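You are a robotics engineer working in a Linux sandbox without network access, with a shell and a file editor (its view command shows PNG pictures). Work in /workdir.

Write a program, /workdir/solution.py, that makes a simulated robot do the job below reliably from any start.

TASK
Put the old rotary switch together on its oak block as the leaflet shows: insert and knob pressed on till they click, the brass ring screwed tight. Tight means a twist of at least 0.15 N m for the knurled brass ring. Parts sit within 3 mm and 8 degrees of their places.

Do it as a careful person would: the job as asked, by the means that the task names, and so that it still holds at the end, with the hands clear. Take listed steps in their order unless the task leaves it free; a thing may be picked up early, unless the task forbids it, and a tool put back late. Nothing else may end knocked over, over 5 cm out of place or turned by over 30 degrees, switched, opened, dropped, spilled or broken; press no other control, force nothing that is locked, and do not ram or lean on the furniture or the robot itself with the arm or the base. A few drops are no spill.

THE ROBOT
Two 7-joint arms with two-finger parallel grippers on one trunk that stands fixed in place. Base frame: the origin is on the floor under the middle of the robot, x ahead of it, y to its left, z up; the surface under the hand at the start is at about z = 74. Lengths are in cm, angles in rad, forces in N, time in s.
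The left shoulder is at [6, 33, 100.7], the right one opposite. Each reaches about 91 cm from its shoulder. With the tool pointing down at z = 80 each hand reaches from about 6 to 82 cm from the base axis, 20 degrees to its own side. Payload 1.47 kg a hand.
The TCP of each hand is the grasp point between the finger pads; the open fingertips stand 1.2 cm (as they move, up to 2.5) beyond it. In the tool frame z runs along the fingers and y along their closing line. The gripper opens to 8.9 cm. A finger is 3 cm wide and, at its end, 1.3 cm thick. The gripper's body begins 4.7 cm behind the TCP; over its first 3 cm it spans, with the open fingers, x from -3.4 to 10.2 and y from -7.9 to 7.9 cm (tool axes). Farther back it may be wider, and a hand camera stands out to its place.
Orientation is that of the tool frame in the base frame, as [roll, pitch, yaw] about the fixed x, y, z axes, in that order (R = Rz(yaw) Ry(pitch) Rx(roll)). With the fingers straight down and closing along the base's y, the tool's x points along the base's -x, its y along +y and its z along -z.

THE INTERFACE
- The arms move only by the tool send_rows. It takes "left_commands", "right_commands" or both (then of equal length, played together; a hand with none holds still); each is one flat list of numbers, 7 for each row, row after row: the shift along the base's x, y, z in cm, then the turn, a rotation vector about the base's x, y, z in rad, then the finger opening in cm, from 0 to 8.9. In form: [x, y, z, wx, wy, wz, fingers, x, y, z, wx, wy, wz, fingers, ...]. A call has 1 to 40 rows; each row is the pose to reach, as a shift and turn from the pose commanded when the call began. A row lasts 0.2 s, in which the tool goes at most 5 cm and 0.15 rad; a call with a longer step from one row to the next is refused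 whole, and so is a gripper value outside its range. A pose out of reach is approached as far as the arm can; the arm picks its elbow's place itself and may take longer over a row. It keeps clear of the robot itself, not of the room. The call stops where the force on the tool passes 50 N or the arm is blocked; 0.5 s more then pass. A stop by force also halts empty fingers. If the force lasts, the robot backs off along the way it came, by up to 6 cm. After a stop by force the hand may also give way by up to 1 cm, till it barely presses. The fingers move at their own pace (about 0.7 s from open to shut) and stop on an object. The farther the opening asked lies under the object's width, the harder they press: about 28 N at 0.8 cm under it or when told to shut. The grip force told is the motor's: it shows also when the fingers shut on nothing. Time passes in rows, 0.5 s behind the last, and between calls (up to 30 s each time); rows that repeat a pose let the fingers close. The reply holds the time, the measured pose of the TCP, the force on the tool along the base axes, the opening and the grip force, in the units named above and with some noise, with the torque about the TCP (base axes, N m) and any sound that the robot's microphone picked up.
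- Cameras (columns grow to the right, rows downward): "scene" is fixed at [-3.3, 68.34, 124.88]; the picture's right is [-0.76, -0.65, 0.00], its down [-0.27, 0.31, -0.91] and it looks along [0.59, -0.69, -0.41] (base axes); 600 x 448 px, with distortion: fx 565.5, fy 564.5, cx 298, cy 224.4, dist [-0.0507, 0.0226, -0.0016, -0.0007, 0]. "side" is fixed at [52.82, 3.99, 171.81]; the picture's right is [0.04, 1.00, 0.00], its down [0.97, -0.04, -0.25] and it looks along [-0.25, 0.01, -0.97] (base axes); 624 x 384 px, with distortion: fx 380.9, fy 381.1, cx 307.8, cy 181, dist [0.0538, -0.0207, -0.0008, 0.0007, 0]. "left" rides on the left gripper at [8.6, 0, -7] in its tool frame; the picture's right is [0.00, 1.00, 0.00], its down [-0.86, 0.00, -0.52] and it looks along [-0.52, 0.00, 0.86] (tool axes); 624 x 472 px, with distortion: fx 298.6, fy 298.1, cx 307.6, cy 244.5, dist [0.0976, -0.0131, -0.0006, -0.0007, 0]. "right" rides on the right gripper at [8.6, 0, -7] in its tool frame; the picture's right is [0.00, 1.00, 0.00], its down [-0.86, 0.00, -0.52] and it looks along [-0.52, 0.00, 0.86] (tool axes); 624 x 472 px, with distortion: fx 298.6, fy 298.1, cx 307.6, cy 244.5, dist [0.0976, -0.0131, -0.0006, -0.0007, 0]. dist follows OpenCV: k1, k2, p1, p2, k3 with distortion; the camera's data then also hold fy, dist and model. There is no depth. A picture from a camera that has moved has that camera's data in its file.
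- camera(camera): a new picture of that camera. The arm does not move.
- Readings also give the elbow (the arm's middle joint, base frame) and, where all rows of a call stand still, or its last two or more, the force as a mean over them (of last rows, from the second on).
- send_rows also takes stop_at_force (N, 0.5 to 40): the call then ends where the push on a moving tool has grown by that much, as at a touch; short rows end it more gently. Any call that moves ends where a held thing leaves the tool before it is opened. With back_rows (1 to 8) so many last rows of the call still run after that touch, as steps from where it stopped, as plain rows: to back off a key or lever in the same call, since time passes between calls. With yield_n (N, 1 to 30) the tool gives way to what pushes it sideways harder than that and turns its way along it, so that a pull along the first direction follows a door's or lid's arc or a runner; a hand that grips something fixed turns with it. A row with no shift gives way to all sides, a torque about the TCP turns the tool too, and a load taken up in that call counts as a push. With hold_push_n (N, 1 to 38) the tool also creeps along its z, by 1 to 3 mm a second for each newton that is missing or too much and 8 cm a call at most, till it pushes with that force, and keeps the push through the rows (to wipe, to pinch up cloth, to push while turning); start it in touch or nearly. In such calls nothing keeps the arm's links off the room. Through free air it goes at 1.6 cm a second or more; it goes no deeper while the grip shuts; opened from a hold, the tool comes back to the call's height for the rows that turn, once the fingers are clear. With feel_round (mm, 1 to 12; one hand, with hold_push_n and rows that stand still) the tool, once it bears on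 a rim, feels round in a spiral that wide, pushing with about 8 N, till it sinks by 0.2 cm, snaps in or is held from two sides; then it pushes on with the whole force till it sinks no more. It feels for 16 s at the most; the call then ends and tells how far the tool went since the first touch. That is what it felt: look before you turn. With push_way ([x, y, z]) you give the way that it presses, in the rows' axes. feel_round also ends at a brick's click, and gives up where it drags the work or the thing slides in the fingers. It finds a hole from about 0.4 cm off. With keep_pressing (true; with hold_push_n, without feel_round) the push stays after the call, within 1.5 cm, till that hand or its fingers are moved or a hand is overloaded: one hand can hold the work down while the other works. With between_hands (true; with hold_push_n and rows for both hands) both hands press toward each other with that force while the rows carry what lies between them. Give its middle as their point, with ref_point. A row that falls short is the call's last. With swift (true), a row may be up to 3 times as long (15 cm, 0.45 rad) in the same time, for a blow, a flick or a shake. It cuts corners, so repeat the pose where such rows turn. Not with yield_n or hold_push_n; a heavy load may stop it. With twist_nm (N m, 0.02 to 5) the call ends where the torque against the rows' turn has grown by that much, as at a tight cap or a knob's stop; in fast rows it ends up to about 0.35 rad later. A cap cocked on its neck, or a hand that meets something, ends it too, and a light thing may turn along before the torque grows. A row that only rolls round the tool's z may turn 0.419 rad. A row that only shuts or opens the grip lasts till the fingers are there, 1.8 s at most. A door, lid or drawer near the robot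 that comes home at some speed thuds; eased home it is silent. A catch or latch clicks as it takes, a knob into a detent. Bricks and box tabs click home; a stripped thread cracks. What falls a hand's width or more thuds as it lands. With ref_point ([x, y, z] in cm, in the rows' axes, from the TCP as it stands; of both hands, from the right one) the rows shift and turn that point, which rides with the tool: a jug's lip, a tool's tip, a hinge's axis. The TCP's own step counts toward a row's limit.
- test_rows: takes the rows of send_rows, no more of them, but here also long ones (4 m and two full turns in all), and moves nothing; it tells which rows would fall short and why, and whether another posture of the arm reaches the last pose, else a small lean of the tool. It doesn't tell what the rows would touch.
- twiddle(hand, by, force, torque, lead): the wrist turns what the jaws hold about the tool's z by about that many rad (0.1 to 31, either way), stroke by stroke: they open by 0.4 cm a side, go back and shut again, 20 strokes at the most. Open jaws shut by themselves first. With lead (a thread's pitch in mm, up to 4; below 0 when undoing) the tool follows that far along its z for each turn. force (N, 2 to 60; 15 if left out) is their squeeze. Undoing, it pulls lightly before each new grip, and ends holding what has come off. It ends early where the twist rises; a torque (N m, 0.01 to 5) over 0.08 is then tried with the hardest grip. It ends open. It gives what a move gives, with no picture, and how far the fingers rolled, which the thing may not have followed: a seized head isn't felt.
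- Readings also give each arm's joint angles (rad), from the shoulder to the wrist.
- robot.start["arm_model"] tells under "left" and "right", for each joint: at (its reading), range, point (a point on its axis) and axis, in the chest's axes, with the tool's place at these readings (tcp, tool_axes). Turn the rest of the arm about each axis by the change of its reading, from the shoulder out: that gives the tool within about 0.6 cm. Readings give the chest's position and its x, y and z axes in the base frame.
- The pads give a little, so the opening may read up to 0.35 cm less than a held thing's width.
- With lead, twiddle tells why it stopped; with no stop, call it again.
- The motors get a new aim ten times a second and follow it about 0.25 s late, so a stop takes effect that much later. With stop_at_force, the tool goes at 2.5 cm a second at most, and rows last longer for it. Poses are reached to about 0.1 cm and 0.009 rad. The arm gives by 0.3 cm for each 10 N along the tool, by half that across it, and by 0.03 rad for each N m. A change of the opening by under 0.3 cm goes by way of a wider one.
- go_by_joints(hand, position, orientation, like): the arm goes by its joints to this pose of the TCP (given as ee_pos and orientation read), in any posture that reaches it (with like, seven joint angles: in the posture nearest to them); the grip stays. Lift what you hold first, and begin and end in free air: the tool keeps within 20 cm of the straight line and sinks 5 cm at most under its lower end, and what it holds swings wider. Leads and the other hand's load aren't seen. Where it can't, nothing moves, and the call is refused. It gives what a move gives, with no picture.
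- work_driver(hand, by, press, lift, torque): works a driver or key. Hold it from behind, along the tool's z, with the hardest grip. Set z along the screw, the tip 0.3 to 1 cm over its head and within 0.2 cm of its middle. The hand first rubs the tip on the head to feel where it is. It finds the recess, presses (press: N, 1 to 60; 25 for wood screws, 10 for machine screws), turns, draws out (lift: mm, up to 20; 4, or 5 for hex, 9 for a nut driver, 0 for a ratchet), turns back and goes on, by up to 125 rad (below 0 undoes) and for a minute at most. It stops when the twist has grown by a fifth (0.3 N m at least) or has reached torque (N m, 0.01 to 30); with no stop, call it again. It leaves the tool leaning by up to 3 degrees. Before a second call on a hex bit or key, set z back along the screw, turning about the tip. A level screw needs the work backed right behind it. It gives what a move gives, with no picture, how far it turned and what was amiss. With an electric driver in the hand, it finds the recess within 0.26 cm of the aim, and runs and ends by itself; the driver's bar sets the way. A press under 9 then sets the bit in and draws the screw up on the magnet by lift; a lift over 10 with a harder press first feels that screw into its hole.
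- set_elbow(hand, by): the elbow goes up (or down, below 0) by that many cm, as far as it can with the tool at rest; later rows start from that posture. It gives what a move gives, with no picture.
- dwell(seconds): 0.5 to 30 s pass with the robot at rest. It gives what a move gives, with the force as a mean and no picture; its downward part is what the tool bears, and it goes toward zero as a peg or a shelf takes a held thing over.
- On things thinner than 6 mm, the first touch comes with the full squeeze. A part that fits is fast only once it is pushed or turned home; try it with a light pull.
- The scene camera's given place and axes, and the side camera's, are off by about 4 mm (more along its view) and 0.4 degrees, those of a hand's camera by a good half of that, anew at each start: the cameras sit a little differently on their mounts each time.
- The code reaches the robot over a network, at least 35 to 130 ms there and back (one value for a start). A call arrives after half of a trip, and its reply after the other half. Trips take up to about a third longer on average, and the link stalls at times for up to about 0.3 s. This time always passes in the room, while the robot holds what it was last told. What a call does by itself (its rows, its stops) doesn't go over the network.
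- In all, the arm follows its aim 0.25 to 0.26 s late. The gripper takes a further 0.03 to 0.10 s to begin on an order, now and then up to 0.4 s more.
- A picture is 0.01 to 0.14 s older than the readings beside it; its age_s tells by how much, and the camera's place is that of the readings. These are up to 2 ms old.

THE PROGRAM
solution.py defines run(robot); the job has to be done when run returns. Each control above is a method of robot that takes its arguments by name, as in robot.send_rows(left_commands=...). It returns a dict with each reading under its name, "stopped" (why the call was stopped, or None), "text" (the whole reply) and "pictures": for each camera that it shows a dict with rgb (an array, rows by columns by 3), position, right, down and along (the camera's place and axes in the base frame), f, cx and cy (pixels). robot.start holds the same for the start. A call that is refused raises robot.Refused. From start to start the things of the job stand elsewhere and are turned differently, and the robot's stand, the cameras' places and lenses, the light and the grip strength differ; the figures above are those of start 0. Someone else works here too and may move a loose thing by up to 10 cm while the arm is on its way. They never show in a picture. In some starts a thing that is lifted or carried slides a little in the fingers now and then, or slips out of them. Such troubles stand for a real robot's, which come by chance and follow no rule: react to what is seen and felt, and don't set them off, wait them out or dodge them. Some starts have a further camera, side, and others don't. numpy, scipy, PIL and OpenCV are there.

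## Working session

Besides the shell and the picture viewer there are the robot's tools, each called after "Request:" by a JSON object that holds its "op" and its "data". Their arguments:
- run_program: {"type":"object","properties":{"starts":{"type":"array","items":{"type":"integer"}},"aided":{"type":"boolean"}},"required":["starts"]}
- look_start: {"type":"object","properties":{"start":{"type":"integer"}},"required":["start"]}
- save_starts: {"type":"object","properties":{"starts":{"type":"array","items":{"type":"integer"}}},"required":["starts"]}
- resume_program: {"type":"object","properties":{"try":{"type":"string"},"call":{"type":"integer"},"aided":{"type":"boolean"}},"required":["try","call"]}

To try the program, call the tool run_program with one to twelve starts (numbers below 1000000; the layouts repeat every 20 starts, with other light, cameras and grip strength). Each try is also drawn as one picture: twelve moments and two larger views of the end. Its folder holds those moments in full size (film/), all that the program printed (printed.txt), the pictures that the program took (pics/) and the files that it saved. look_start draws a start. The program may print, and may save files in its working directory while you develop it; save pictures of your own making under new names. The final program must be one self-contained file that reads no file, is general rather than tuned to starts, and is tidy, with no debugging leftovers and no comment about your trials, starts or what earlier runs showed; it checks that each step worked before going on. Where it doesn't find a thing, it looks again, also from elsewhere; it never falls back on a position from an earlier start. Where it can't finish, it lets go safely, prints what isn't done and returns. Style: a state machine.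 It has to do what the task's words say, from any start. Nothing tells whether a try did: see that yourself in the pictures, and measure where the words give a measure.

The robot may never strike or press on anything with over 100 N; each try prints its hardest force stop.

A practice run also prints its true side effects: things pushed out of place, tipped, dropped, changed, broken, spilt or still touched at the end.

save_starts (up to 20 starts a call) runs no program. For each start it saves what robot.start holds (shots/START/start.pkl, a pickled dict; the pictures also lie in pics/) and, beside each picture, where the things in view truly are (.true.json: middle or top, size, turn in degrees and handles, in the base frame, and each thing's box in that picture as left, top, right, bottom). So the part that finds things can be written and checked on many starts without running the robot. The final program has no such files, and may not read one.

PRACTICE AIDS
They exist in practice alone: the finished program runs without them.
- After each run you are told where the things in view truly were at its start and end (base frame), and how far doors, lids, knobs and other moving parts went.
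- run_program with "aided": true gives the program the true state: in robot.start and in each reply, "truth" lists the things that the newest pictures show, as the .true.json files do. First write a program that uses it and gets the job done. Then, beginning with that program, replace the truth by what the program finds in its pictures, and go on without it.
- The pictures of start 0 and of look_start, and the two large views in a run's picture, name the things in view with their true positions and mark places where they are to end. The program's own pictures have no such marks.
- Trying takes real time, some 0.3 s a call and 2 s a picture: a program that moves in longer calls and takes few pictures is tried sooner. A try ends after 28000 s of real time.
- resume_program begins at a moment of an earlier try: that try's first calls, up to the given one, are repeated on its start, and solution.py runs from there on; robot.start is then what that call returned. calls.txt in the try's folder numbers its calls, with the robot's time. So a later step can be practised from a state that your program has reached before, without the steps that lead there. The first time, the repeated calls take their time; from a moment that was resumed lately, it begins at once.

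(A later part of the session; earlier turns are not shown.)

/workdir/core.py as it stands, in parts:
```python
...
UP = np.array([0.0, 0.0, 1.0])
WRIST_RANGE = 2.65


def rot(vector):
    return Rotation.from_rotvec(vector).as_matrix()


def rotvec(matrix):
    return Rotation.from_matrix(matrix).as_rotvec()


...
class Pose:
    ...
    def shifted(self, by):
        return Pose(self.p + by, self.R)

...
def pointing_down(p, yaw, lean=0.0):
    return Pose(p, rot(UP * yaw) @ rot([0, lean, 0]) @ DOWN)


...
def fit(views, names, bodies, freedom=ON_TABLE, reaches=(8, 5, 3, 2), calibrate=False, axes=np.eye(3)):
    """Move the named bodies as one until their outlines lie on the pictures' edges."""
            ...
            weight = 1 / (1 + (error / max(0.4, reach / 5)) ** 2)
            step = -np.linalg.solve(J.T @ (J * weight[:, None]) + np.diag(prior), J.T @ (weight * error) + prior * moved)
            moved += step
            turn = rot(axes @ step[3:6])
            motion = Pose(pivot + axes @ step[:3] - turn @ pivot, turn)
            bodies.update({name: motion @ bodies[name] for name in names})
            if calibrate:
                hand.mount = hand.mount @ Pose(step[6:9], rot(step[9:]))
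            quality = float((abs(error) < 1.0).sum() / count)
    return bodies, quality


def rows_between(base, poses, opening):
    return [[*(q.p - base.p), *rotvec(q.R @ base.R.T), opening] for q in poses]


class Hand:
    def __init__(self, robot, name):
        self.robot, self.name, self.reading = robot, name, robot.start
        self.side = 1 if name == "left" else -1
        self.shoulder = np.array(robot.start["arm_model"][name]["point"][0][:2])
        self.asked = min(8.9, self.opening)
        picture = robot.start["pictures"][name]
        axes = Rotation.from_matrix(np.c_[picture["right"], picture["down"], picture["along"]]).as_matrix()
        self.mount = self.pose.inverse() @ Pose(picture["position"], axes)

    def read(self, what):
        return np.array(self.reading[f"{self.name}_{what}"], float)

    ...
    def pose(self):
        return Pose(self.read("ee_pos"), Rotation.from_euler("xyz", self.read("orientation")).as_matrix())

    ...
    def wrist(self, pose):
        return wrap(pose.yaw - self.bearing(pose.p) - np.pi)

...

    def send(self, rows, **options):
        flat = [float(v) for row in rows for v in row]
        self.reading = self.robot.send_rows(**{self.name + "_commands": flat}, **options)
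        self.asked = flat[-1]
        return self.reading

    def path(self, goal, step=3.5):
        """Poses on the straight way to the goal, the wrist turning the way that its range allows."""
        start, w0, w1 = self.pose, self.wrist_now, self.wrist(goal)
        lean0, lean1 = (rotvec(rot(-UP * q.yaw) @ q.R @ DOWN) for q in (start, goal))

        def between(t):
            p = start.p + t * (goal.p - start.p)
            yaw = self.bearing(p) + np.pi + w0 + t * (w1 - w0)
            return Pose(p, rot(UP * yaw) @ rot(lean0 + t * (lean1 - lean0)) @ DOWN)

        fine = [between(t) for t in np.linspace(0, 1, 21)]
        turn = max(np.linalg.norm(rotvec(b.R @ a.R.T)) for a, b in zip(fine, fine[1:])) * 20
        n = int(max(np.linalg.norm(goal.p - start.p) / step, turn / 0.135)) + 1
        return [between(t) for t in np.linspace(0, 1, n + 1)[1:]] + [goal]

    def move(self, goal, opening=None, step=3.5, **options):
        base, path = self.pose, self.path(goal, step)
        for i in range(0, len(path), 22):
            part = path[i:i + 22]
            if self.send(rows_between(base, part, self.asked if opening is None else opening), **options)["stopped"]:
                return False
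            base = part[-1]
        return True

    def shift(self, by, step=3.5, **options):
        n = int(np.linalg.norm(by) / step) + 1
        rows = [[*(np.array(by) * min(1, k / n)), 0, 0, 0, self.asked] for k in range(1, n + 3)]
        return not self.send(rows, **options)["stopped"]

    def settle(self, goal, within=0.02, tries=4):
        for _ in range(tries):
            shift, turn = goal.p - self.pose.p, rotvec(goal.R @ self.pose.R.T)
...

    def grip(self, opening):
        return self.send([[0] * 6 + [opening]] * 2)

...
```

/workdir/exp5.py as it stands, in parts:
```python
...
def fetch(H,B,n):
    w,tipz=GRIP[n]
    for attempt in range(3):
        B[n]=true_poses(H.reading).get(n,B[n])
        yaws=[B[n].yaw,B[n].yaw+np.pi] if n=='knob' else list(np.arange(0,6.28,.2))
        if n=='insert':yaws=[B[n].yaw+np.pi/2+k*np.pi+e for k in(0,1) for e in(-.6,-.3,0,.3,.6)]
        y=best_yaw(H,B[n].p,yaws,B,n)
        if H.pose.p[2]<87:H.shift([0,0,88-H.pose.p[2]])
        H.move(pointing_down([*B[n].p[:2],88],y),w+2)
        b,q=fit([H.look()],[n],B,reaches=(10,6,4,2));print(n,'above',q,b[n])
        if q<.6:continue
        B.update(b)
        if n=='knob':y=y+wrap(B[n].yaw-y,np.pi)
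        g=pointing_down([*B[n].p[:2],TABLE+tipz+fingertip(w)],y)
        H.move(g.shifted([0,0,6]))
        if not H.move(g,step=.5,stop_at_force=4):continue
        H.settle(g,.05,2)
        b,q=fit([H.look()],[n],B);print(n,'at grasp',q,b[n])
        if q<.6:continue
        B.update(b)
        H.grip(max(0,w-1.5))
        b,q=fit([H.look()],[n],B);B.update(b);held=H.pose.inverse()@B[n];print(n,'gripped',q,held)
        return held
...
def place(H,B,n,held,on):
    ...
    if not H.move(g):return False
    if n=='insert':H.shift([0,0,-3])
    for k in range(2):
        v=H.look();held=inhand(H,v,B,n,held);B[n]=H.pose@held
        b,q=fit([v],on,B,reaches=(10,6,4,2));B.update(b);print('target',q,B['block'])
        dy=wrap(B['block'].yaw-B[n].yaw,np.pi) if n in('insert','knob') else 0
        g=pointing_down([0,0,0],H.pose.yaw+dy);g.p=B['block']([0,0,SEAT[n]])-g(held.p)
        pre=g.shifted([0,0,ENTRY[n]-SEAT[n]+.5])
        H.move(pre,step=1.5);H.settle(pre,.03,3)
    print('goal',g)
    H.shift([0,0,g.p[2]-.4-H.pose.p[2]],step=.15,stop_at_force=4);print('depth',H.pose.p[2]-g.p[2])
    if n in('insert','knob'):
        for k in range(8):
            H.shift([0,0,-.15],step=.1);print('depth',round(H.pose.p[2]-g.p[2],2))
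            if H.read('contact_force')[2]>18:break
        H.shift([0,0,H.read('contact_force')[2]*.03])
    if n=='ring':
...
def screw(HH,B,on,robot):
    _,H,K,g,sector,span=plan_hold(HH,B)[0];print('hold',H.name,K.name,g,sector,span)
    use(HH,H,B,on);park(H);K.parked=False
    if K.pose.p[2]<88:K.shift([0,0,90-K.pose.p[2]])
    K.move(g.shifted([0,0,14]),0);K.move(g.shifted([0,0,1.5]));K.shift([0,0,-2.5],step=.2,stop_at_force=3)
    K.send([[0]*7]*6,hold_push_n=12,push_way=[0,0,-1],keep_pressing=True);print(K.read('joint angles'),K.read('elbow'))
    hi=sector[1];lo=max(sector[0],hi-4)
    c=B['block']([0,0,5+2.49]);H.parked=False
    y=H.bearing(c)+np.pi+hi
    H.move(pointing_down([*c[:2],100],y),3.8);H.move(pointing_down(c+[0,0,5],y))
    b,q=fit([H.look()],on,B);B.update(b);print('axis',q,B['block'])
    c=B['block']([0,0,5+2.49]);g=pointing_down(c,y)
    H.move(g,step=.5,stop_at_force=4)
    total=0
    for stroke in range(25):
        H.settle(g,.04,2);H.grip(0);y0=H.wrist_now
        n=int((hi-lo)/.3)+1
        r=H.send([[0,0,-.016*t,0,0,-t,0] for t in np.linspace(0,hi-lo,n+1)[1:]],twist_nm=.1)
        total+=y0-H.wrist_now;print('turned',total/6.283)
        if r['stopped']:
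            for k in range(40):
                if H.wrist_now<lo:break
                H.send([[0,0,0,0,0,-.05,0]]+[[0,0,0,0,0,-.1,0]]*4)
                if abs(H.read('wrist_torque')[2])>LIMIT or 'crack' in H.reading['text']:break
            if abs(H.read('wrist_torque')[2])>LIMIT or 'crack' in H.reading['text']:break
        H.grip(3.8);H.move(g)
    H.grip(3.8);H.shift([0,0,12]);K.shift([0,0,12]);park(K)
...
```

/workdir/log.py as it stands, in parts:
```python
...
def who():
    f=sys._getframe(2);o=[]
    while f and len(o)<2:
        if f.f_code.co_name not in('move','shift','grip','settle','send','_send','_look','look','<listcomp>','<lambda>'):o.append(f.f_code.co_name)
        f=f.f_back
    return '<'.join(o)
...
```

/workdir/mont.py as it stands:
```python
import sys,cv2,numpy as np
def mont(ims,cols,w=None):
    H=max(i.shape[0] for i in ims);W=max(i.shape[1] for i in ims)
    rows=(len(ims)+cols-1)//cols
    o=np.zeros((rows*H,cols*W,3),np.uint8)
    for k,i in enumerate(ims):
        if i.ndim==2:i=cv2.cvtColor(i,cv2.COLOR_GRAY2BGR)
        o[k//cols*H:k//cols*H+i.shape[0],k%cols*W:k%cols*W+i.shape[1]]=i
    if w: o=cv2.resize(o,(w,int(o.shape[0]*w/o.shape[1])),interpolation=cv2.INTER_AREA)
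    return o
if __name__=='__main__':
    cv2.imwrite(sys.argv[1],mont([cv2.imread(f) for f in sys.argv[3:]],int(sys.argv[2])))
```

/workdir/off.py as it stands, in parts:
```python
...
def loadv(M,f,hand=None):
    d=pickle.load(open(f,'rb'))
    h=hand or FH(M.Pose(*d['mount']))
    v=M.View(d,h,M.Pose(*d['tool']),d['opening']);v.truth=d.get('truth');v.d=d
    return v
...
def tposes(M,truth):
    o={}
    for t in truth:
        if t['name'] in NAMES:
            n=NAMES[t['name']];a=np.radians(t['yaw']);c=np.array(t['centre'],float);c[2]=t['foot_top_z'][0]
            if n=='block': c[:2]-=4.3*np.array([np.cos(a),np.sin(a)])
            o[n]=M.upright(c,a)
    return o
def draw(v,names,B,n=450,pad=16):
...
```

```bash
cd /workdir && sed -e 's/block=\[[^]]*\]\/[-0-9]*\/0//' -e 's/<run//' runs/009_start0/printed.txt | sed -n 12,75p | cut -c1-170
```

```text
cal 0.98193315266486 [ 0.041  0.348 -0.386] [-0.0017 -0.0023  0.0018] <[35.19  10.767 74.   ] yaw -88.9 z [0. 0.]>
  [22] l fetch [33.94, 5.31, 88.0] y72 F[-1.3, -0.6, -0.5] Tz0.0 o8.85  insert=[27.0, 9.2, 74.0]/18/0 
  [25] l fetch [27.02, 9.29, 88.05] y142 F[-0.1, -0.5, 0.4] Tz0.03 o6.59  insert=[27.0, 9.2, 74.0]/18/0 
  LOOK v004 fetch
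insert above 0.9305555555555556 <[27.01   9.283 74.   ] yaw 18.2 z [-0. -0.]>
  [26] l fetch [27.37, 9.19, 82.66] y142 F[-0.1, 0.7, 0.8] Tz-0.02 o6.59  insert=[28.0, 3.9, 74.0]/35/0 
  [30] l fetch [26.68, 9.3, 76.64] y142 F[-0.7, 0.2, 0.1] Tz0.0 o6.59  insert=[28.7, 0.5, 74.0]/36/0 
  [31] l fetch [26.95, 9.26, 76.67] y143 F[0.1, -0.3, 0.7] Tz0.01 o6.59  insert=[28.7, 0.5, 74.0]/36/0 
  [32] l fetch [27.05, 9.31, 76.66] y142 F[-0.7, 0.4, -0.1] Tz0.0 o6.59  insert=[28.7, 0.5, 74.0]/36/0 
  LOOK v005 fetch
insert at grasp 0.027450980392156862 <[26.997  9.112 74.   ] yaw 15.9 z [-0. -0.]>
  [34] l fetch [27.12, 9.12, 88.06] y142 F[0.3, 0.2, -0.1] Tz-0.02 o6.59  insert=[28.7, 0.5, 74.0]/36/0 
  [39] l fetch [28.68, 0.57, 87.97] y-20 F[-0.7, -0.3, -0.3] Tz0.0 o6.59  insert=[28.7, 0.5, 74.0]/36/0 
  [40] l fetch [28.68, 0.59, 87.97] y-19 F[-0.9, 0.1, 0.1] Tz-0.01 o6.59  insert=[28.7, 0.5, 74.0]/36/0 
  LOOK v006 fetch
insert above 0.896551724137931 <[28.713  0.423 74.   ] yaw 36.7 z [-0. -0.]>
  [41] l fetch [28.66, 0.73, 82.45] y-20 F[-0.1, -0.8, 0.2] Tz0.02 o6.59  insert=[28.7, 0.5, 74.0]/36/0 
  [44] l fetch [28.73, 0.09, 76.79] y-19 F[0.1, 0.0, 0.0] Tz0.01 o6.59  insert=[28.7, 0.5, 74.0]/36/0 inhand=[0.17, 0.38, 2.79] 
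  [46] l fetch [28.64, 0.38, 76.71] y-20 F[-0.5, -0.3, 0.1] Tz0.01 o6.59  insert=[28.7, 0.5, 74.0]/36/0 inhand=[-0.01, 0.13, 2.71] 
  [47] l fetch [28.82, 0.52, 76.77] y-19 F[-0.2, 1.0, -0.1] Tz-0.02 o6.59  insert=[28.7, 0.5, 74.0]/36/0 inhand=[0.1, -0.03, 2.77] 
  LOOK v007 fetch
insert at grasp 0.8431372549019608 <[28.76   0.464 74.   ] yaw 36.9 z [0. 0.]>
  [48] l fetch [28.81, 0.5, 76.78] y-19 F[-0.5, 0.5, 0.5] Tz-0.01 o4.57  insert=[28.7, 0.5, 74.0]/37/0 inhand=[0.1, -0.01, 2.78] 
  LOOK v008 fetch
insert gripped 0.8209606986899564 <[0.042 0.    2.78 ] yaw -56.3 z [ 0.1 -0.5]>
  [50] l place [28.64, 0.52, 77.7] y-19 F[0.4, -0.3, -0.3] Tz0.0 o4.57  insert=[28.6, 0.5, 74.9]/37/0 inhand=[0.03, -0.01, 2.8] 
  [51] l place [28.7, 0.49, 79.73] y-19 F[0.1, 0.3, -1.2] Tz0.0 o4.57  insert=[28.6, 0.5, 76.5]/38/0 inhand=[0.09, 0.0, 3.23] 
  [52] l place [28.73, 0.4, 82.96] y-19 F[-0.2, -0.5, -0.8] Tz0.01 o4.57  insert=[28.6, 0.4, 79.7]/39/0 inhand=[0.12, -0.02, 3.26] 
  [54] l place [28.6, 0.42, 85.81] y-19 F[-1.1, 0.6, -1.3] Tz0.01 o4.57  insert=[28.5, 0.5, 82.6]/39/0 inhand=[0.11, 0.07, 3.21] 
  [56] l place [35.48, 10.81, 86.15] y35 F[-0.1, -0.3, -0.5] Tz-0.01 o4.57  insert=[35.4, 10.8, 82.9]/93/0 inhand=[0.07, 0.03, 3.25] 
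  [57] l place [35.2, 10.85, 83.1] y35 F[0.3, -0.3, -0.9] Tz0.0 o4.57  insert=[35.1, 10.8, 79.8]/93/0 inhand=[0.11, 0.01, 3.3] 
  LOOK v009 place
insert inhand 0.8243243243243243 <[ 0.117 -0.006  3.171] yaw -57.9 z [-0.6  0. ]>
target 0.8972602739726028 <[35.225 10.711 74.   ] yaw -88.9 z [0. 0.]>
  [59] l place [35.24, 10.81, 80.76] y33 F[0.6, -0.1, -0.5] Tz0.03 o4.57  insert=[35.2, 10.8, 77.5]/91/0 inhand=[0.04, 0.0, 3.26] 
  [60] l place [35.35, 10.71, 80.73] y33 F[0.8, -0.5, -0.6] Tz0.0 o4.57  insert=[35.3, 10.6, 77.5]/91/0 inhand=[0.1, -0.08, 3.23] 
  [61] l place [35.41, 10.87, 80.78] y33 F[-0.1, 0.7, -0.3] Tz0.01 o4.57  insert=[35.3, 10.8, 77.5]/91/0 inhand=[0.13, 0.02, 3.28] 
  [62] l place [35.29, 10.81, 80.85] y33 F[0.3, -0.2, -0.7] Tz-0.03 o4.57  insert=[35.2, 10.7, 77.6]/91/0 inhand=[0.14, -0.02, 3.25] 
  LOOK v010 place
insert inhand 0.8340807174887892 <[ 0.117 -0.008  3.173] yaw -57.9 z [-0.7  0.1]>
target 0.9558823529411765 <[35.19  10.711 74.   ] yaw -88.9 z [0. 0.]>
  [64] l place [35.32, 10.65, 80.71] y33 F[0.5, -1.2, -1.3] Tz-0.02 o4.57  insert=[35.2, 10.6, 77.5]/91/0 inhand=[0.13, 0.01, 3.21] 
  [65] l place [35.31, 10.81, 80.81] y33 F[0.4, 0.0, -0.4] Tz0.03 o4.57  insert=[35.2, 10.8, 77.6]/91/0 inhand=[0.1, 0.07, 3.21] 
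  [66] l place [35.21, 10.78, 80.74] y33 F[-0.1, 0.4, -0.3] Tz0.0 o4.57  insert=[35.1, 10.7, 77.5]/91/0 inhand=[0.14, -0.02, 3.24] 
  [67] l place [35.35, 10.79, 80.81] y33 F[0.3, -0.4, -1.0] Tz-0.04 o4.57  insert=[35.2, 10.7, 77.6]/91/0 inhand=[0.17, -0.01, 3.21] 
goal <[35.284 10.782 79.173] yaw 33.3 z [0. 0.]>
  [70] l place [35.33, 10.8, 79.31] y33 F[-0.9, 0.5, -1.6] Tz0.04 o4.57  insert=[35.2, 10.7, 76.0]/91/0 inhand=[0.16, -0.02, 3.31] | heard: snap stopped in row 12 (left h
depth 0.13680985908048626
  [72] l place [35.36, 10.77, 79.28] y33 F[-0.3, 0.0, 0.9] Tz-0.07 o4.57  insert=[35.3, 10.7, 76.0]/91/0 inhand=[0.09, -0.03, 3.28] 
depth 0.11
  [73] l place [35.37, 10.77, 79.27] y33 F[-2.0, 0.7, 5.7] Tz-0.02 o4.57  insert=[35.3, 10.7, 76.0]/91/0 inhand=[0.1, -0.02, 3.27] 
depth 0.1
  [75] l place [35.38, 10.76, 79.27] y33 F[-2.7, 2.3, 10.7] Tz-0.01 o4.57  insert=[35.3, 10.7, 76.0]/91/0 inhand=[0.1, -0.01, 3.27] 
depth 0.1
  [76] l place [35.37, 10.74, 79.25] y33 F[-2.9, 3.2, 12.7] Tz-0.05 o4.57  insert=[35.3, 10.7, 76.0]/91/0 inhand=[0.08, 0.0, 3.25] 
depth 0.08
  [78] l place [35.39, 10.72, 79.25] y33 F[-3.4, 4.0, 16.2] Tz-0.05 o4.57  insert=[35.3, 10.7, 76.0]/91/0 inhand=[0.09, 0.03, 3.25] 
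depth 0.08
  [79] l place [35.4, 10.71, 79.24] y33 F[-4.5, 3.6, 18.4] Tz-0.07 o4.57  insert=[35.3, 10.7, 76.0]/91/0 inhand=[0.09, 0.04, 3.24] 
depth 0.07
  [80] l place [35.42, 10.71, 79.25] y33 F[-3.2, 0.7, 8.0] Tz-0.07 o4.57  insert=[35.3, 10.7, 76.0]/91/0 inhand=[0.11, 0.05, 3.25] 
  [82] l place [35.4, 10.72, 79.25] y33 F[-0.7, -1.0, 0.4] Tz0.01 o6.16  insert=[35.3, 10.7, 76.0]/91/0 inhand=[0.09, 0.03, 3.25] 
  [84] l place [35.34, 10.59, 87.0] y33 F[0.4, 0.0, 0.5] Tz0.0 o6.16  insert=[35.3, 10.7, 76.0]/91/0 
  LOOK v011 place
```

```bash
cd /workdir && cat > exp6.py <<'E'

def run(robot):
    L=Hand(robot,'left');H=Hand(robot,'right')
    C=[H.pose]
    def go(goal,tag,step=3.5,rep=1):
        b=C[0];n=int(max(np.linalg.norm(goal.p-b.p)/step,np.linalg.norm(rotvec(goal.R@b.R.T))/.13))+1
        w=rotvec(goal.R@b.R.T)
        H.send([[*((goal.p-b.p)*min(1,k/n)),*(w*min(1,k/n)),8.9] for k in range(1,n+1+rep)]);C[0]=goal
        print(tag,np.round(H.pose.p-goal.p,2),np.round(rotvec(H.pose.R@goal.R.T),3),H.read('joint angles'))
    g=pointing_down([45,-25,92],-.5)
    go(g,'go')
    for k in range(3):go(g,'stay',rep=3)
    for k in range(2):
        H.reading=robot.dwell(seconds=2);print('dwell',np.round(H.pose.p-g.p,2))
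    for d in([0,0,-2],[0,0,-2],[0,0,-.5],[0,0,-.5],[0,0,-.1],[0,0,-.1],[0,0,1],[0,0,1],[0,0,-1],[.1,0,-1],[.1,0,-1],[-.1,0,-1],[-.1,0,-1],[0,.1,-1],[0,-.1,-1],[0,0,3]):
        g=g.shifted(d);go(g,str(d))
    for d in([.05,0,0],)*4+([-.05,0,0],)*4+([0,.05,0],)*4+([0,-.05,0],)*4:
        g=g.shifted(d);go(g,str(d))
E
cat core.py exp6.py > solution.py
```

```text
(no output)
```

Request:
{"op": "run_program", "data": {"starts": [0], "aided": true}}

```text
start 0: the program ran to its end; ended at 45 s after 38 calls; force stops 0; side effects: none; picture: runs/010_start0/film.png
truly, at the start (base frame, cm): oak switch block middle [35.3, 6.5, 75.5], turned -89.0 degrees; round switch cover middle [47.0, -7.0, 75.3], turned -103.0 degrees; porcelain switch insert middle [27.0, 9.2, 76.4], turned 18.0 degrees; knurled brass ring middle [42.3, 6.8, 74.4], turned -22.0 degrees; cream wing knob middle [46.7, -18.6, 75.2], turned 126.0 degrees; switch leaflet middle [70.2, 11.7, 87.3], turned -81.0 degrees
truly, at the end (base frame, cm): oak switch block middle [35.3, 6.5, 75.5], turned -89.0 degrees; round switch cover middle [47.0, -7.0, 75.3], turned -103.0 degrees; porcelain switch insert middle [27.0, 9.2, 76.4], turned 18.0 degrees; knurled brass ring middle [42.3, 6.8, 74.4], turned -22.0 degrees; cream wing knob middle [46.7, -18.6, 75.2], turned 126.0 degrees; switch leaflet middle [70.2, 11.7, 87.3], turned -81.0 degrees; oil can middle [85.0, -36.9, 83.3], turned -100.0 degrees
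11 -0.115 -0.401  2.435 -0.068  0.813 -2.382]
[0.1, 0, -1] [-0.01  0.05 -0.03] [-0.005 -0.001 -0.002] [ 0.609 -0.094 -0.403  2.449 -0.059  0.78  -2.391]
[0.1, 0, -1] [ 0.01  0.12 -0.15] [-0.005 -0.001 -0.002] [ 0.611 -0.065 -0.405  2.456 -0.044  0.745 -2.402]
[-0.1, 0, -1] [ 0.02  0.12 -0.14] [-0.005 -0.001 -0.002] [ 0.611 -0.044 -0.405  2.468 -0.033  0.712 -2.41 ]
[-0.1, 0, -1] [-0.08  0.01  0.08] [-0.005 -0.001 -0.002] [ 0.609 -0.03  -0.405  2.484 -0.026  0.686 -2.417]
[0, 0.1, -1] [-0.03  0.02  0.01] [-0.005 -0.001 -0.002] [ 0.609  0.    -0.403  2.489 -0.009  0.653 -2.428]
[0, -0.1, -1] [0.04 0.03 0.09] [-0.005 -0.001 -0.002] [ 0.607  0.026 -0.401  2.494  0.01   0.623 -2.443]
[0, 0, 3] [0.15 0.19 0.06] [-0.004 -0.004 -0.002] [ 0.604 -0.047 -0.396  2.466 -0.035  0.717 -2.407]
[0.05, 0, 0] [0.11 0.19 0.07] [-0.005 -0.001 -0.002] [ 0.604 -0.045 -0.396  2.464 -0.033  0.719 -2.409]
[0.05, 0, 0] [0.05 0.18 0.07] [-0.005 -0.001 -0.002] [ 0.604 -0.047 -0.396  2.464 -0.033  0.719 -2.409]
[0.05, 0, 0] [0.03 0.03 0.07] [-0.005 -0.001 -0.002] [ 0.602 -0.047 -0.398  2.466 -0.035  0.719 -2.41 ]
[0.05, 0, 0] [-0.05  0.04 -0.04] [-0.005 -0.001 -0.002] [ 0.602 -0.045 -0.398  2.466 -0.033  0.716 -2.412]
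[-0.05, 0, 0] [ 0.01  0.05 -0.02] [-0.005 -0.001 -0.002] [ 0.602 -0.045 -0.398  2.466 -0.033  0.716 -2.412]
[-0.05, 0, 0] [-0.09  0.07 -0.02] [-0.005 -0.001 -0.002] [ 0.602 -0.049 -0.396  2.471 -0.037  0.716 -2.409]
[-0.05, 0, 0] [-0.11 -0.01 -0.  ] [-0.005 -0.001 -0.002] [ 0.6   -0.052 -0.398  2.475 -0.038  0.716 -2.409]
[-0.05, 0, 0] [-0.06 -0.01 -0.  ] [-0.005 -0.001 -0.002] [ 0.6   -0.052 -0.398  2.475 -0.038  0.716 -2.409]
[0, 0.05, 0] [-0.11  0.02 -0.01] [-0.005 -0.001 -0.002] [ 0.602 -0.054 -0.396  2.477 -0.038  0.716 -2.405]
[0, 0.05, 0] [-0.11 -0.03 -0.01] [-0.005 -0.001 -0.002] [ 0.602 -0.054 -0.396  2.477 -0.038  0.716 -2.405]
[0, 0.05, 0] [-0.03 -0.01 -0.02] [-0.005 -0.001 -0.002] [ 0.602 -0.051 -0.396  2.473 -0.037  0.716 -2.405]
[0, 0.05, 0] [-0.1   0.02 -0.04] [-0.005 -0.001 -0.002] [ 0.604 -0.052 -0.394  2.475 -0.038  0.716 -2.403]
[0, -0.05, 0] [-0.1   0.06 -0.04] [-0.005 -0.001 -0.002] [ 0.604 -0.052 -0.394  2.475 -0.037  0.716 -2.403]
[0, -0.05, 0] [-0.04  0.01  0.07] [-0.005 -0.001 -0.002] [ 0.602 -0.054 -0.394  2.471 -0.038  0.719 -2.405]
[0, -0.05, 0] [-0.04 -0.06  0.08] [-0.005 -0.001 -0.002] [ 0.6   -0.054 -0.396  2.473 -0.038  0.717 -2.409]
[0, -0.05, 0] [-0.04  0.    0.09] [-0.005 -0.001 -0.002] [ 0.6   -0.054 -0.396  2.473 -0.038  0.719 -2.409]
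```

```bash
cd /workdir && cat runs/010_start0/printed.txt
```

```text
go [ 0.16 -0.11 -0.12] [-0.005 -0.001 -0.002] [ 0.613 -0.188 -0.4    2.374 -0.096  0.944 -2.365]
stay [ 0.15 -0.07 -0.09] [-0.005 -0.001 -0.002] [ 0.614 -0.19  -0.4    2.374 -0.096  0.944 -2.363]
stay [ 0.15 -0.07 -0.09] [-0.005 -0.001 -0.002] [ 0.614 -0.19  -0.4    2.374 -0.096  0.944 -2.363]
stay [ 0.15 -0.07 -0.09] [-0.005 -0.001 -0.002] [ 0.614 -0.19  -0.4    2.374 -0.096  0.944 -2.363]
dwell [ 0.15 -0.07 -0.09]
dwell [ 0.15 -0.07 -0.09]
[0, 0, -2] [ 0.17 -0.06 -0.16] [-0.005 -0.001 -0.002] [ 0.613 -0.154 -0.405  2.405 -0.084  0.88  -2.374]
[0, 0, -2] [ 0.08 -0.02 -0.09] [-0.005 -0.001 -0.002] [ 0.614 -0.119 -0.407  2.435 -0.072  0.817 -2.382]
[0, 0, -0.5] [ 0.05  0.08 -0.1 ] [-0.005 -0.001 -0.002] [ 0.614 -0.108 -0.407  2.442 -0.066  0.801 -2.384]
[0, 0, -0.5] [ 0.11  0.07 -0.1 ] [-0.005 -0.001 -0.002] [ 0.614 -0.096 -0.407  2.445 -0.061  0.784 -2.389]
[0, 0, -0.1] [ 0.14  0.01 -0.1 ] [-0.005 -0.001 -0.002] [ 0.614 -0.093 -0.408  2.445 -0.059  0.78  -2.393]
[0, 0, -0.1] [ 0.02  0.04 -0.01] [-0.005 -0.001 -0.002] [ 0.614 -0.098 -0.408  2.45  -0.061  0.78  -2.389]
[0, 0, 1] [-0.01  0.02 -0.08] [-0.003 -0.002 -0.002] [ 0.611 -0.119 -0.405  2.44  -0.07   0.81  -2.382]
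[0, 0, 1] [ 0.03  0.16 -0.04] [-0.003 -0.002 -0.002] [ 0.611 -0.138 -0.398  2.426 -0.077  0.843 -2.374]
[0, 0, -1] [ 0.09  0.1  -0.04] [-0.005 -0.001 -0.002] [ 0.611 -0.115 -0.401  2.435 -0.068  0.813 -2.382]
[0.1, 0, -1] [-0.01  0.05 -0.03] [-0.005 -0.001 -0.002] [ 0.609 -0.094 -0.403  2.449 -0.059  0.78  -2.391]
[0.1, 0, -1] [ 0.01  0.12 -0.15] [-0.005 -0.001 -0.002] [ 0.611 -0.065 -0.405  2.456 -0.044  0.745 -2.402]
[-0.1, 0, -1] [ 0.02  0.12 -0.14] [-0.005 -0.001 -0.002] [ 0.611 -0.044 -0.405  2.468 -0.033  0.712 -2.41 ]
[-0.1, 0, -1] [-0.08  0.01  0.08] [-0.005 -0.001 -0.002] [ 0.609 -0.03  -0.405  2.484 -0.026  0.686 -2.417]
[0, 0.1, -1] [-0.03  0.02  0.01] [-0.005 -0.001 -0.002] [ 0.609  0.    -0.403  2.489 -0.009  0.653 -2.428]
[0, -0.1, -1] [0.04 0.03 0.09] [-0.005 -0.001 -0.002] [ 0.607  0.026 -0.401  2.494  0.01   0.623 -2.443]
[0, 0, 3] [0.15 0.19 0.06] [-0.004 -0.004 -0.002] [ 0.604 -0.047 -0.396  2.466 -0.035  0.717 -2.407]
[0.05, 0, 0] [0.11 0.19 0.07] [-0.005 -0.001 -0.002] [ 0.604 -0.045 -0.396  2.464 -0.033  0.719 -2.409]
[0.05, 0, 0] [0.05 0.18 0.07] [-0.005 -0.001 -0.002] [ 0.604 -0.047 -0.396  2.464 -0.033  0.719 -2.409]
[0.05, 0, 0] [0.03 0.03 0.07] [-0.005 -0.001 -0.002] [ 0.602 -0.047 -0.398  2.466 -0.035  0.719 -2.41 ]
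[0.05, 0, 0] [-0.05  0.04 -0.04] [-0.005 -0.001 -0.002] [ 0.602 -0.045 -0.398  2.466 -0.033  0.716 -2.412]
[-0.05, 0, 0] [ 0.01  0.05 -0.02] [-0.005 -0.001 -0.002] [ 0.602 -0.045 -0.398  2.466 -0.033  0.716 -2.412]
[-0.05, 0, 0] [-0.09  0.07 -0.02] [-0.005 -0.001 -0.002] [ 0.602 -0.049 -0.396  2.471 -0.037  0.716 -2.409]
[-0.05, 0, 0] [-0.11 -0.01 -0.  ] [-0.005 -0.001 -0.002] [ 0.6   -0.052 -0.398  2.475 -0.038  0.716 -2.409]
[-0.05, 0, 0] [-0.06 -0.01 -0.  ] [-0.005 -0.001 -0.002] [ 0.6   -0.052 -0.398  2.475 -0.038  0.716 -2.409]
[0, 0.05, 0] [-0.11  0.02 -0.01] [-0.005 -0.001 -0.002] [ 0.602 -0.054 -0.396  2.477 -0.038  0.716 -2.405]
[0, 0.05, 0] [-0.11 -0.03 -0.01] [-0.005 -0.001 -0.002] [ 0.602 -0.054 -0.396  2.477 -0.038  0.716 -2.405]
[0, 0.05, 0] [-0.03 -0.01 -0.02] [-0.005 -0.001 -0.002] [ 0.602 -0.051 -0.396  2.473 -0.037  0.716 -2.405]
[0, 0.05, 0] [-0.1   0.02 -0.04] [-0.005 -0.001 -0.002] [ 0.604 -0.052 -0.394  2.475 -0.038  0.716 -2.403]
[0, -0.05, 0] [-0.1   0.06 -0.04] [-0.005 -0.001 -0.002] [ 0.604 -0.052 -0.394  2.475 -0.037  0.716 -2.403]
[0, -0.05, 0] [-0.04  0.01  0.07] [-0.005 -0.001 -0.002] [ 0.602 -0.054 -0.394  2.471 -0.038  0.719 -2.405]
[0, -0.05, 0] [-0.04 -0.06  0.08] [-0.005 -0.001 -0.002] [ 0.6   -0.054 -0.396  2.473 -0.038  0.717 -2.409]
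[0, -0.05, 0] [-0.04  0.    0.09] [-0.005 -0.001 -0.002] [ 0.6   -0.054 -0.396  2.473 -0.038  0.719 -2.409]
```

```bash
cd /workdir && python - <<'E'
s=open('core.py').read()
a=s.index('    def send(');b=s.index('    def path(')
s=s[:a]+'''    def send(self, rows, **options):
        """Play rows and keep track of the commanded pose, which the readings show only with some play."""
        flat = [float(v) for row in rows for v in row]
        self.reading = self.robot.send_rows(**{self.name + "_commands": flat}, **options)
        self.asked = flat[-1]
        aim = Pose(self.aim.p + flat[-7:-4], rot(flat[-4:-1]) @ self.aim.R)
        gap = self.pose.p - GIVE * self.read("contact_force") - aim.p
        share = 1.0 if self.reading["stopped"] or "hold_push_n" in options or np.linalg.norm(gap) > 0.6 else 0.4
        self.aim = Pose(aim.p + share * gap, rot(share * rotvec(self.pose.R @ aim.R.T)) @ aim.R)
        return not self.reading["stopped"]

'''+s[b:]
s=s.replace("start, w0, w1 = self.pose, self.wrist_now, self.wrist(goal)","start, w0, w1 = self.aim, self.wrist_now, self.wrist(goal)")
a=s.index('    def move(');b=s.index('    def grip')
s=s[:a]+'''    def move(self, goal, opening=None, step=3.5, **options):
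        path, opening = self.path(goal, step), self.asked if opening is None else opening
        return all(self.send(rows_between(self.aim, path[i:i + 22], opening), **options)
                   for i in range(0, len(path), 22))

    def shift(self, by, step=3.5, **options):
        n = min(int(np.linalg.norm(by) / step) + 1, 38)
        return self.send([[*(np.array(by) * min(1, k / n)), 0, 0, 0, self.asked] for k in range(1, n + 3)], **options)

    def settle(self, goal, within, tries=6):
        for _ in range(tries):
            if np.linalg.norm((goal.p - self.pose.p)[:2]) < within:
                break
            self.send(rows_between(self.aim, [goal] * 2, self.asked))

'''+s[b:]
s=s.replace("        self.asked = min(8.9, self.opening)\n","        self.aim, self.asked = self.pose, min(8.9, self.opening)\n")
s=s.replace("WRIST_RANGE = 2.65\n","WRIST_RANGE = 2.65\nGIVE = np.array([0.015, 0.015, 0.03])\n")
open('core.py','w').write(s)
s=open('exp5.py').read()
s=s.replace("H.settle(g,.05,2)","H.settle(g,.1,2)").replace("H.settle(pre,.03,3)","H.settle(pre,.06 if k else 1,6)").replace("H.settle(g,.04,2)","H.settle(g,.08,3)").replace("if r['stopped']:","if not r:")
open('exp5.py','w').write(s)
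E
cat core.py log.py exp5.py > solution.py
cat > pr.sh <<'E'
#!/bin/bash
# pr.sh run from to
sed -e 's/<run//' -e 's/\.0\([],]\)/\1/g' -e 's/, /,/g' $1/printed.txt | sed -n "/$2/,/$3/p" | cut -c1-${4:-200}
E
chmod +x pr.sh
```

```text
(no output)
```

Request:
{"op": "run_program", "data": {"starts": [0], "aided": true}}

```text
start 0: the program ran to its end; ended at 91 s after 63 calls; force stops 0; side effects: none; picture: runs/011_start0/film.png
truly, at the start (base frame, cm): oak switch block middle [35.3, 6.5, 75.5], turned -89.0 degrees; round switch cover middle [47.0, -7.0, 75.3], turned -103.0 degrees; porcelain switch insert middle [27.0, 9.2, 76.4], turned 18.0 degrees; knurled brass ring middle [42.3, 6.8, 74.4], turned -22.0 degrees; cream wing knob middle [46.7, -18.6, 75.2], turned 126.0 degrees; switch leaflet middle [70.2, 11.7, 87.3], turned -81.0 degrees
truly, at the end (base frame, cm): oak switch block middle [35.2, 6.4, 75.5], turned -89.0 degrees; round switch cover middle [47.0, -7.0, 75.3], turned -103.0 degrees; porcelain switch insert middle [35.2, 10.7, 78.5], turned -89.0 degrees; knurled brass ring middle [42.3, 6.8, 74.4], turned -22.0 degrees; cream wing knob middle [46.7, -18.6, 75.2], turned 126.0 degrees; switch leaflet middle [70.2, 11.7, 87.3], turned -81.0 degrees
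74.0]/-103/0 
  LOOK v010 fetch<run
cover above 0.9512195121951219 <[47.008 -7.019 74.   ] yaw -107.0 z [-0. -0.]>
  [70] l <genexpr><fetch [46.98, -6.97, 82.47] y0 F[-0.7, -0.3, 0.3] Tz-0.01 o7.26 block=[35.12, 10.7, 74.0]/-89/0 cover=[47.0, -7.0, 74.0]/-103/0 
  [73] l <genexpr><fetch [47.08, -6.96, 76.48] y0 F[1.2, 0.2, -1.2] Tz0.01 o7.26 block=[35.12, 10.7, 74.0]/-89/0 cover=[47.0, -7.0, 74.0]/-103/0 inhand=[0.09, -0.04, 2.48] 
  LOOK v011 fetch<run
cover at grasp 0.5727272727272728 <[47.075 -7.02  74.   ] yaw -104.4 z [-0. -0.]>
  [75] l fetch<run [47.07, -6.86, 88.1] y0 F[0.7, 0.1, -0.1] Tz-0.01 o7.26 block=[35.12, 10.7, 74.0]/-89/0 cover=[47.0, -7.0, 74.0]/-103/0 
  [76] l <genexpr><fetch [46.99, -6.94, 88.08] y0 F[-0.4, 1.1, -0.1] Tz-0.01 o7.26 block=[35.12, 10.7, 74.0]/-89/0 cover=[47.0, -7.0, 74.0]/-103/0 
  LOOK v012 fetch<run
cover above 0.991869918699187 <[46.994 -7.054 74.   ] yaw -104.2 z [-0.  0.]>
  [78] l <genexpr><fetch [46.86, -7.11, 82.59] y-0 F[1.1, -0.4, -0.6] Tz0.0 o7.26 block=[35.12, 10.7, 74.0]/-89/0 cover=[47.0, -7.0, 74.0]/-103/0 
  [81] l <genexpr><fetch [46.98, -7.23, 76.58] y-0 F[-0.9, -0.9, 0.8] Tz-0.01 o7.26 block=[35.12, 10.7, 74.0]/-89/0 cover=[47.0, -7.0, 74.0]/-103/0 inhand=[-0.02, 0.23, 2.58] 
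  [82] l fetch<run [47.09, -7.17, 76.63] y0 F[-0.2, -0.1, -0.6] Tz0.02 o7.26 block=[35.12, 10.7, 74.0]/-89/0 cover=[47.0, -7.0, 74.0]/-103/0 inhand=[0.08, 0.17, 2.63] 
  [83] l fetch<run [47.07, -7.01, 76.62] y0 F[0.5, 0.2, 1.3] Tz0.07 o7.26 block=[35.12, 10.7, 74.0]/-89/0 cover=[47.0, -7.0, 74.0]/-103/0 inhand=[0.07, 0.01, 2.62] 
  LOOK v013 fetch<run
cover at grasp 0.4885844748858447 <[47.059 -7.008 74.   ] yaw -90.2 z [-0. -0.]>
  [85] l fetch<run [46.95, -7.2, 88.05] y0 F[-0.8, -0.1, 0.2] Tz-0.01 o7.26 block=[35.12, 10.7, 74.0]/-89/0 cover=[47.0, -7.0, 74.0]/-103/0 
  [86] l <genexpr><fetch [47.05, -7.13, 88.02] y0 F[-0.4, -0.5, -0.1] Tz0.0 o7.26 block=[35.12, 10.7, 74.0]/-89/0 cover=[47.0, -7.0, 74.0]/-103/0 
  LOOK v014 fetch<run
cover above 0.959349593495935 <[46.992 -7.016 74.   ] yaw -94.0 z [ 0. -0.]>
  [88] l <genexpr><fetch [47.01, -6.94, 82.64] y-0 F[0.5, 0.4, 0.0] Tz-0.04 o7.26 block=[35.12, 10.7, 74.0]/-89/0 cover=[47.0, -7.0, 74.0]/-103/0 
  [91] l <genexpr><fetch [46.97, -6.94, 76.39] y-0 F[-0.3, 1.0, 0.2] Tz-0.02 o7.26 block=[35.12, 10.7, 74.0]/-89/0 cover=[47.0, -7.0, 74.0]/-103/0 inhand=[-0.03, -0.06, 2.39] 
  LOOK v015 fetch<run
cover at grasp 0.5656108597285068 <[47.085 -7.02  74.   ] yaw -95.1 z [-0. -0.]>
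```

```bash
cd /workdir && sed -i "s/'<listcomp>',/'<listcomp>','<genexpr>',/" log.py && cat > t4.py <<'E'
import core as M, off, pickle, numpy as np, cv2,sys
from mont import mont
ims=[]
for f in sys.argv[1:]:
    f,n=f.split(':')
    v=off.loadv(M,f'runs/{f}.pkl');B=off.tposes(M,v.truth)
    B,q=M.fit([v],[n],B);print(q,B[n])
    ims.append(off.draw(v,[n],B,n=450,pad=40))
cv2.imwrite('tmp/g.png',mont(ims,3))
E
python t4.py 011_start0/v011:cover 011_start0/v013:cover 011_start0/v010:cover
```

```text
0.6636363636363637 <[47.068 -7.021 74.   ] yaw -102.3 z [-0. -0.]>
0.6484018264840182 <[47.055 -7.01  74.   ] yaw -82.6 z [-0. -0.]>
0.959349593495935 <[47.007 -7.02  74.   ] yaw -109.5 z [-0.  0.]>
```

View /workdir/tmp/g.png

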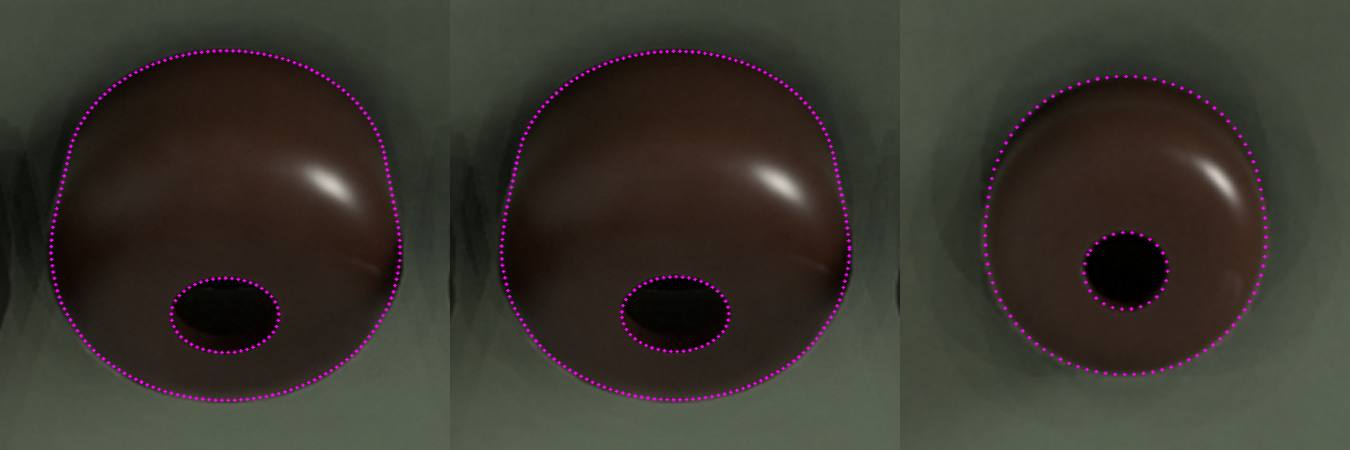

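```bash
cd /workdir && sed -i 's/abs(error) < 1.0/abs(error) < 1.5/' core.py && sed -i 's/q<.6/q<.45/g' exp5.py && cat core.py log.py exp5.py > solution.py
```

```text
(no output)
```

Request:
{"op": "run_program", "data": {"starts": [0], "aided": true}}

```text
start 0: the program crashed; ended at 752 s after 428 calls; force stops 0; side effects: none; picture: runs/012_start0/film.png
truly, at the start (base frame, cm): oak switch block middle [35.3, 6.5, 75.5], turned -89.0 degrees; round switch cover middle [47.0, -7.0, 75.3], turned -103.0 degrees; porcelain switch insert middle [27.0, 9.2, 76.4], turned 18.0 degrees; knurled brass ring middle [42.3, 6.8, 74.4], turned -22.0 degrees; cream wing knob middle [46.7, -18.6, 75.2], turned 126.0 degrees; switch leaflet middle [70.2, 11.7, 87.3], turned -81.0 degrees
truly, at the end (base frame, cm): oak switch block middle [35.6, 6.2, 75.5], turned -91.0 degrees; round switch cover middle [35.6, 10.5, 77.5], turned -108.0 degrees; porcelain switch insert middle [35.6, 10.5, 78.6], turned -92.0 degrees; knurled brass ring middle [35.6, 10.5, 79.3], turned -72.0 degrees; cream wing knob middle [46.7, -18.6, 75.2], turned 126.0 degrees; switch leaflet middle [70.2, 11.7, 87.3], turned -81.0 degrees; two-hole fuse cover middle [35.0, 56.0, 75.8], turned -8.0 degrees; porcelain fuse cap middle [49.0, 59.0, 75.6], turned 90.0 degrees
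, 0.2] Tz0.01 o2.93 block=[35.68, 10.5, 74.0]/-91/0 knob=[46.7, -18.6, 74.0]/126/0 | right hand out of reach, approached as far as the arm can: row 14 (row 14: joint 6, 7 at its end (1 is at the shoulder); short by 1.1 cm and 0.105 rad) hardest press of base, trunk or arm so far: 49 N stops so far: 1
  LOOK v027 fetch<run
knob above 0.96 <[ 46.634 -18.787  74.   ] yaw 121.8 z [-0.  0.]>
  [751] r fetch<run [43.97, -9.61, 87.81] y-100 F[-0.1, 0.7, 0.3] Tz0.03 o2.93 block=[35.68, 10.5, 74.0]/-91/0 knob=[46.7, -18.6, 74.0]/126/0 | right hand out of reach, approached as far as the arm can: row 1 (row 1: joint 6, 7 at its end (1 is at the shoulder); short by 1.6 cm and 0.122 rad) hardest press of base, trunk or arm so far: 49 N stops so far: 1
  [752] r fetch<run [43.89, -9.91, 87.42] y-99 F[0.7, 0.8, -0.1] Tz-0.01 o2.93 block=[35.68, 10.5, 74.0]/-91/0 knob=[46.7, -18.6, 74.0]/126/0 | right hand out of reach, approached as far as the arm can: row 2 (row 2: joint 6, 7 at its end (1 is at the shoulder); short by 0.7 cm and 0.035 rad) hardest press of base, trunk or arm so far: 49 N stops so far: 1
Traceback (most recent call last):
  File "solution.py", line 541, in run
    held=fetch(H,B,n)
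  File "solution.py", line 434, in fetch
    if not H.move(g,step=.5,stop_at_force=4):continue
           ~~~~~~^^^^^^^^^^^^^^^^^^^^^^^^^^^
  File "solution.py", line 322, in move
    return all(self.send(rows_between(self.aim, path[i:i + 22], opening), **options)
  File "solution.py", line 322, in <genexpr>
    return all(self.send(rows_between(self.aim, path[i:i + 22], opening), **options)
               ~~~~~~~~~^^^^^^^^^^^^^^^^^^^^^^^^^^^^^^^^^^^^^^^^^^^^^^^^^^^^^^^^^^^^
  File "solution.py", line 371, in _send
    r=_s0(H,rows,**o);show(who(),H);return r
  File "solution.py", line 297, in send
    self.reading = self.robot.send_rows(**{self.name + "_commands": flat}, **options)
                   ~~~~~~~~~~~~~~~~~~~~^^^^^^^^^^^^^^^^^^^^^^^^^^^^^^^^^^^^^^^^^^^^^^
Refused: row 1 steps farther than a row can; nothing moved
```

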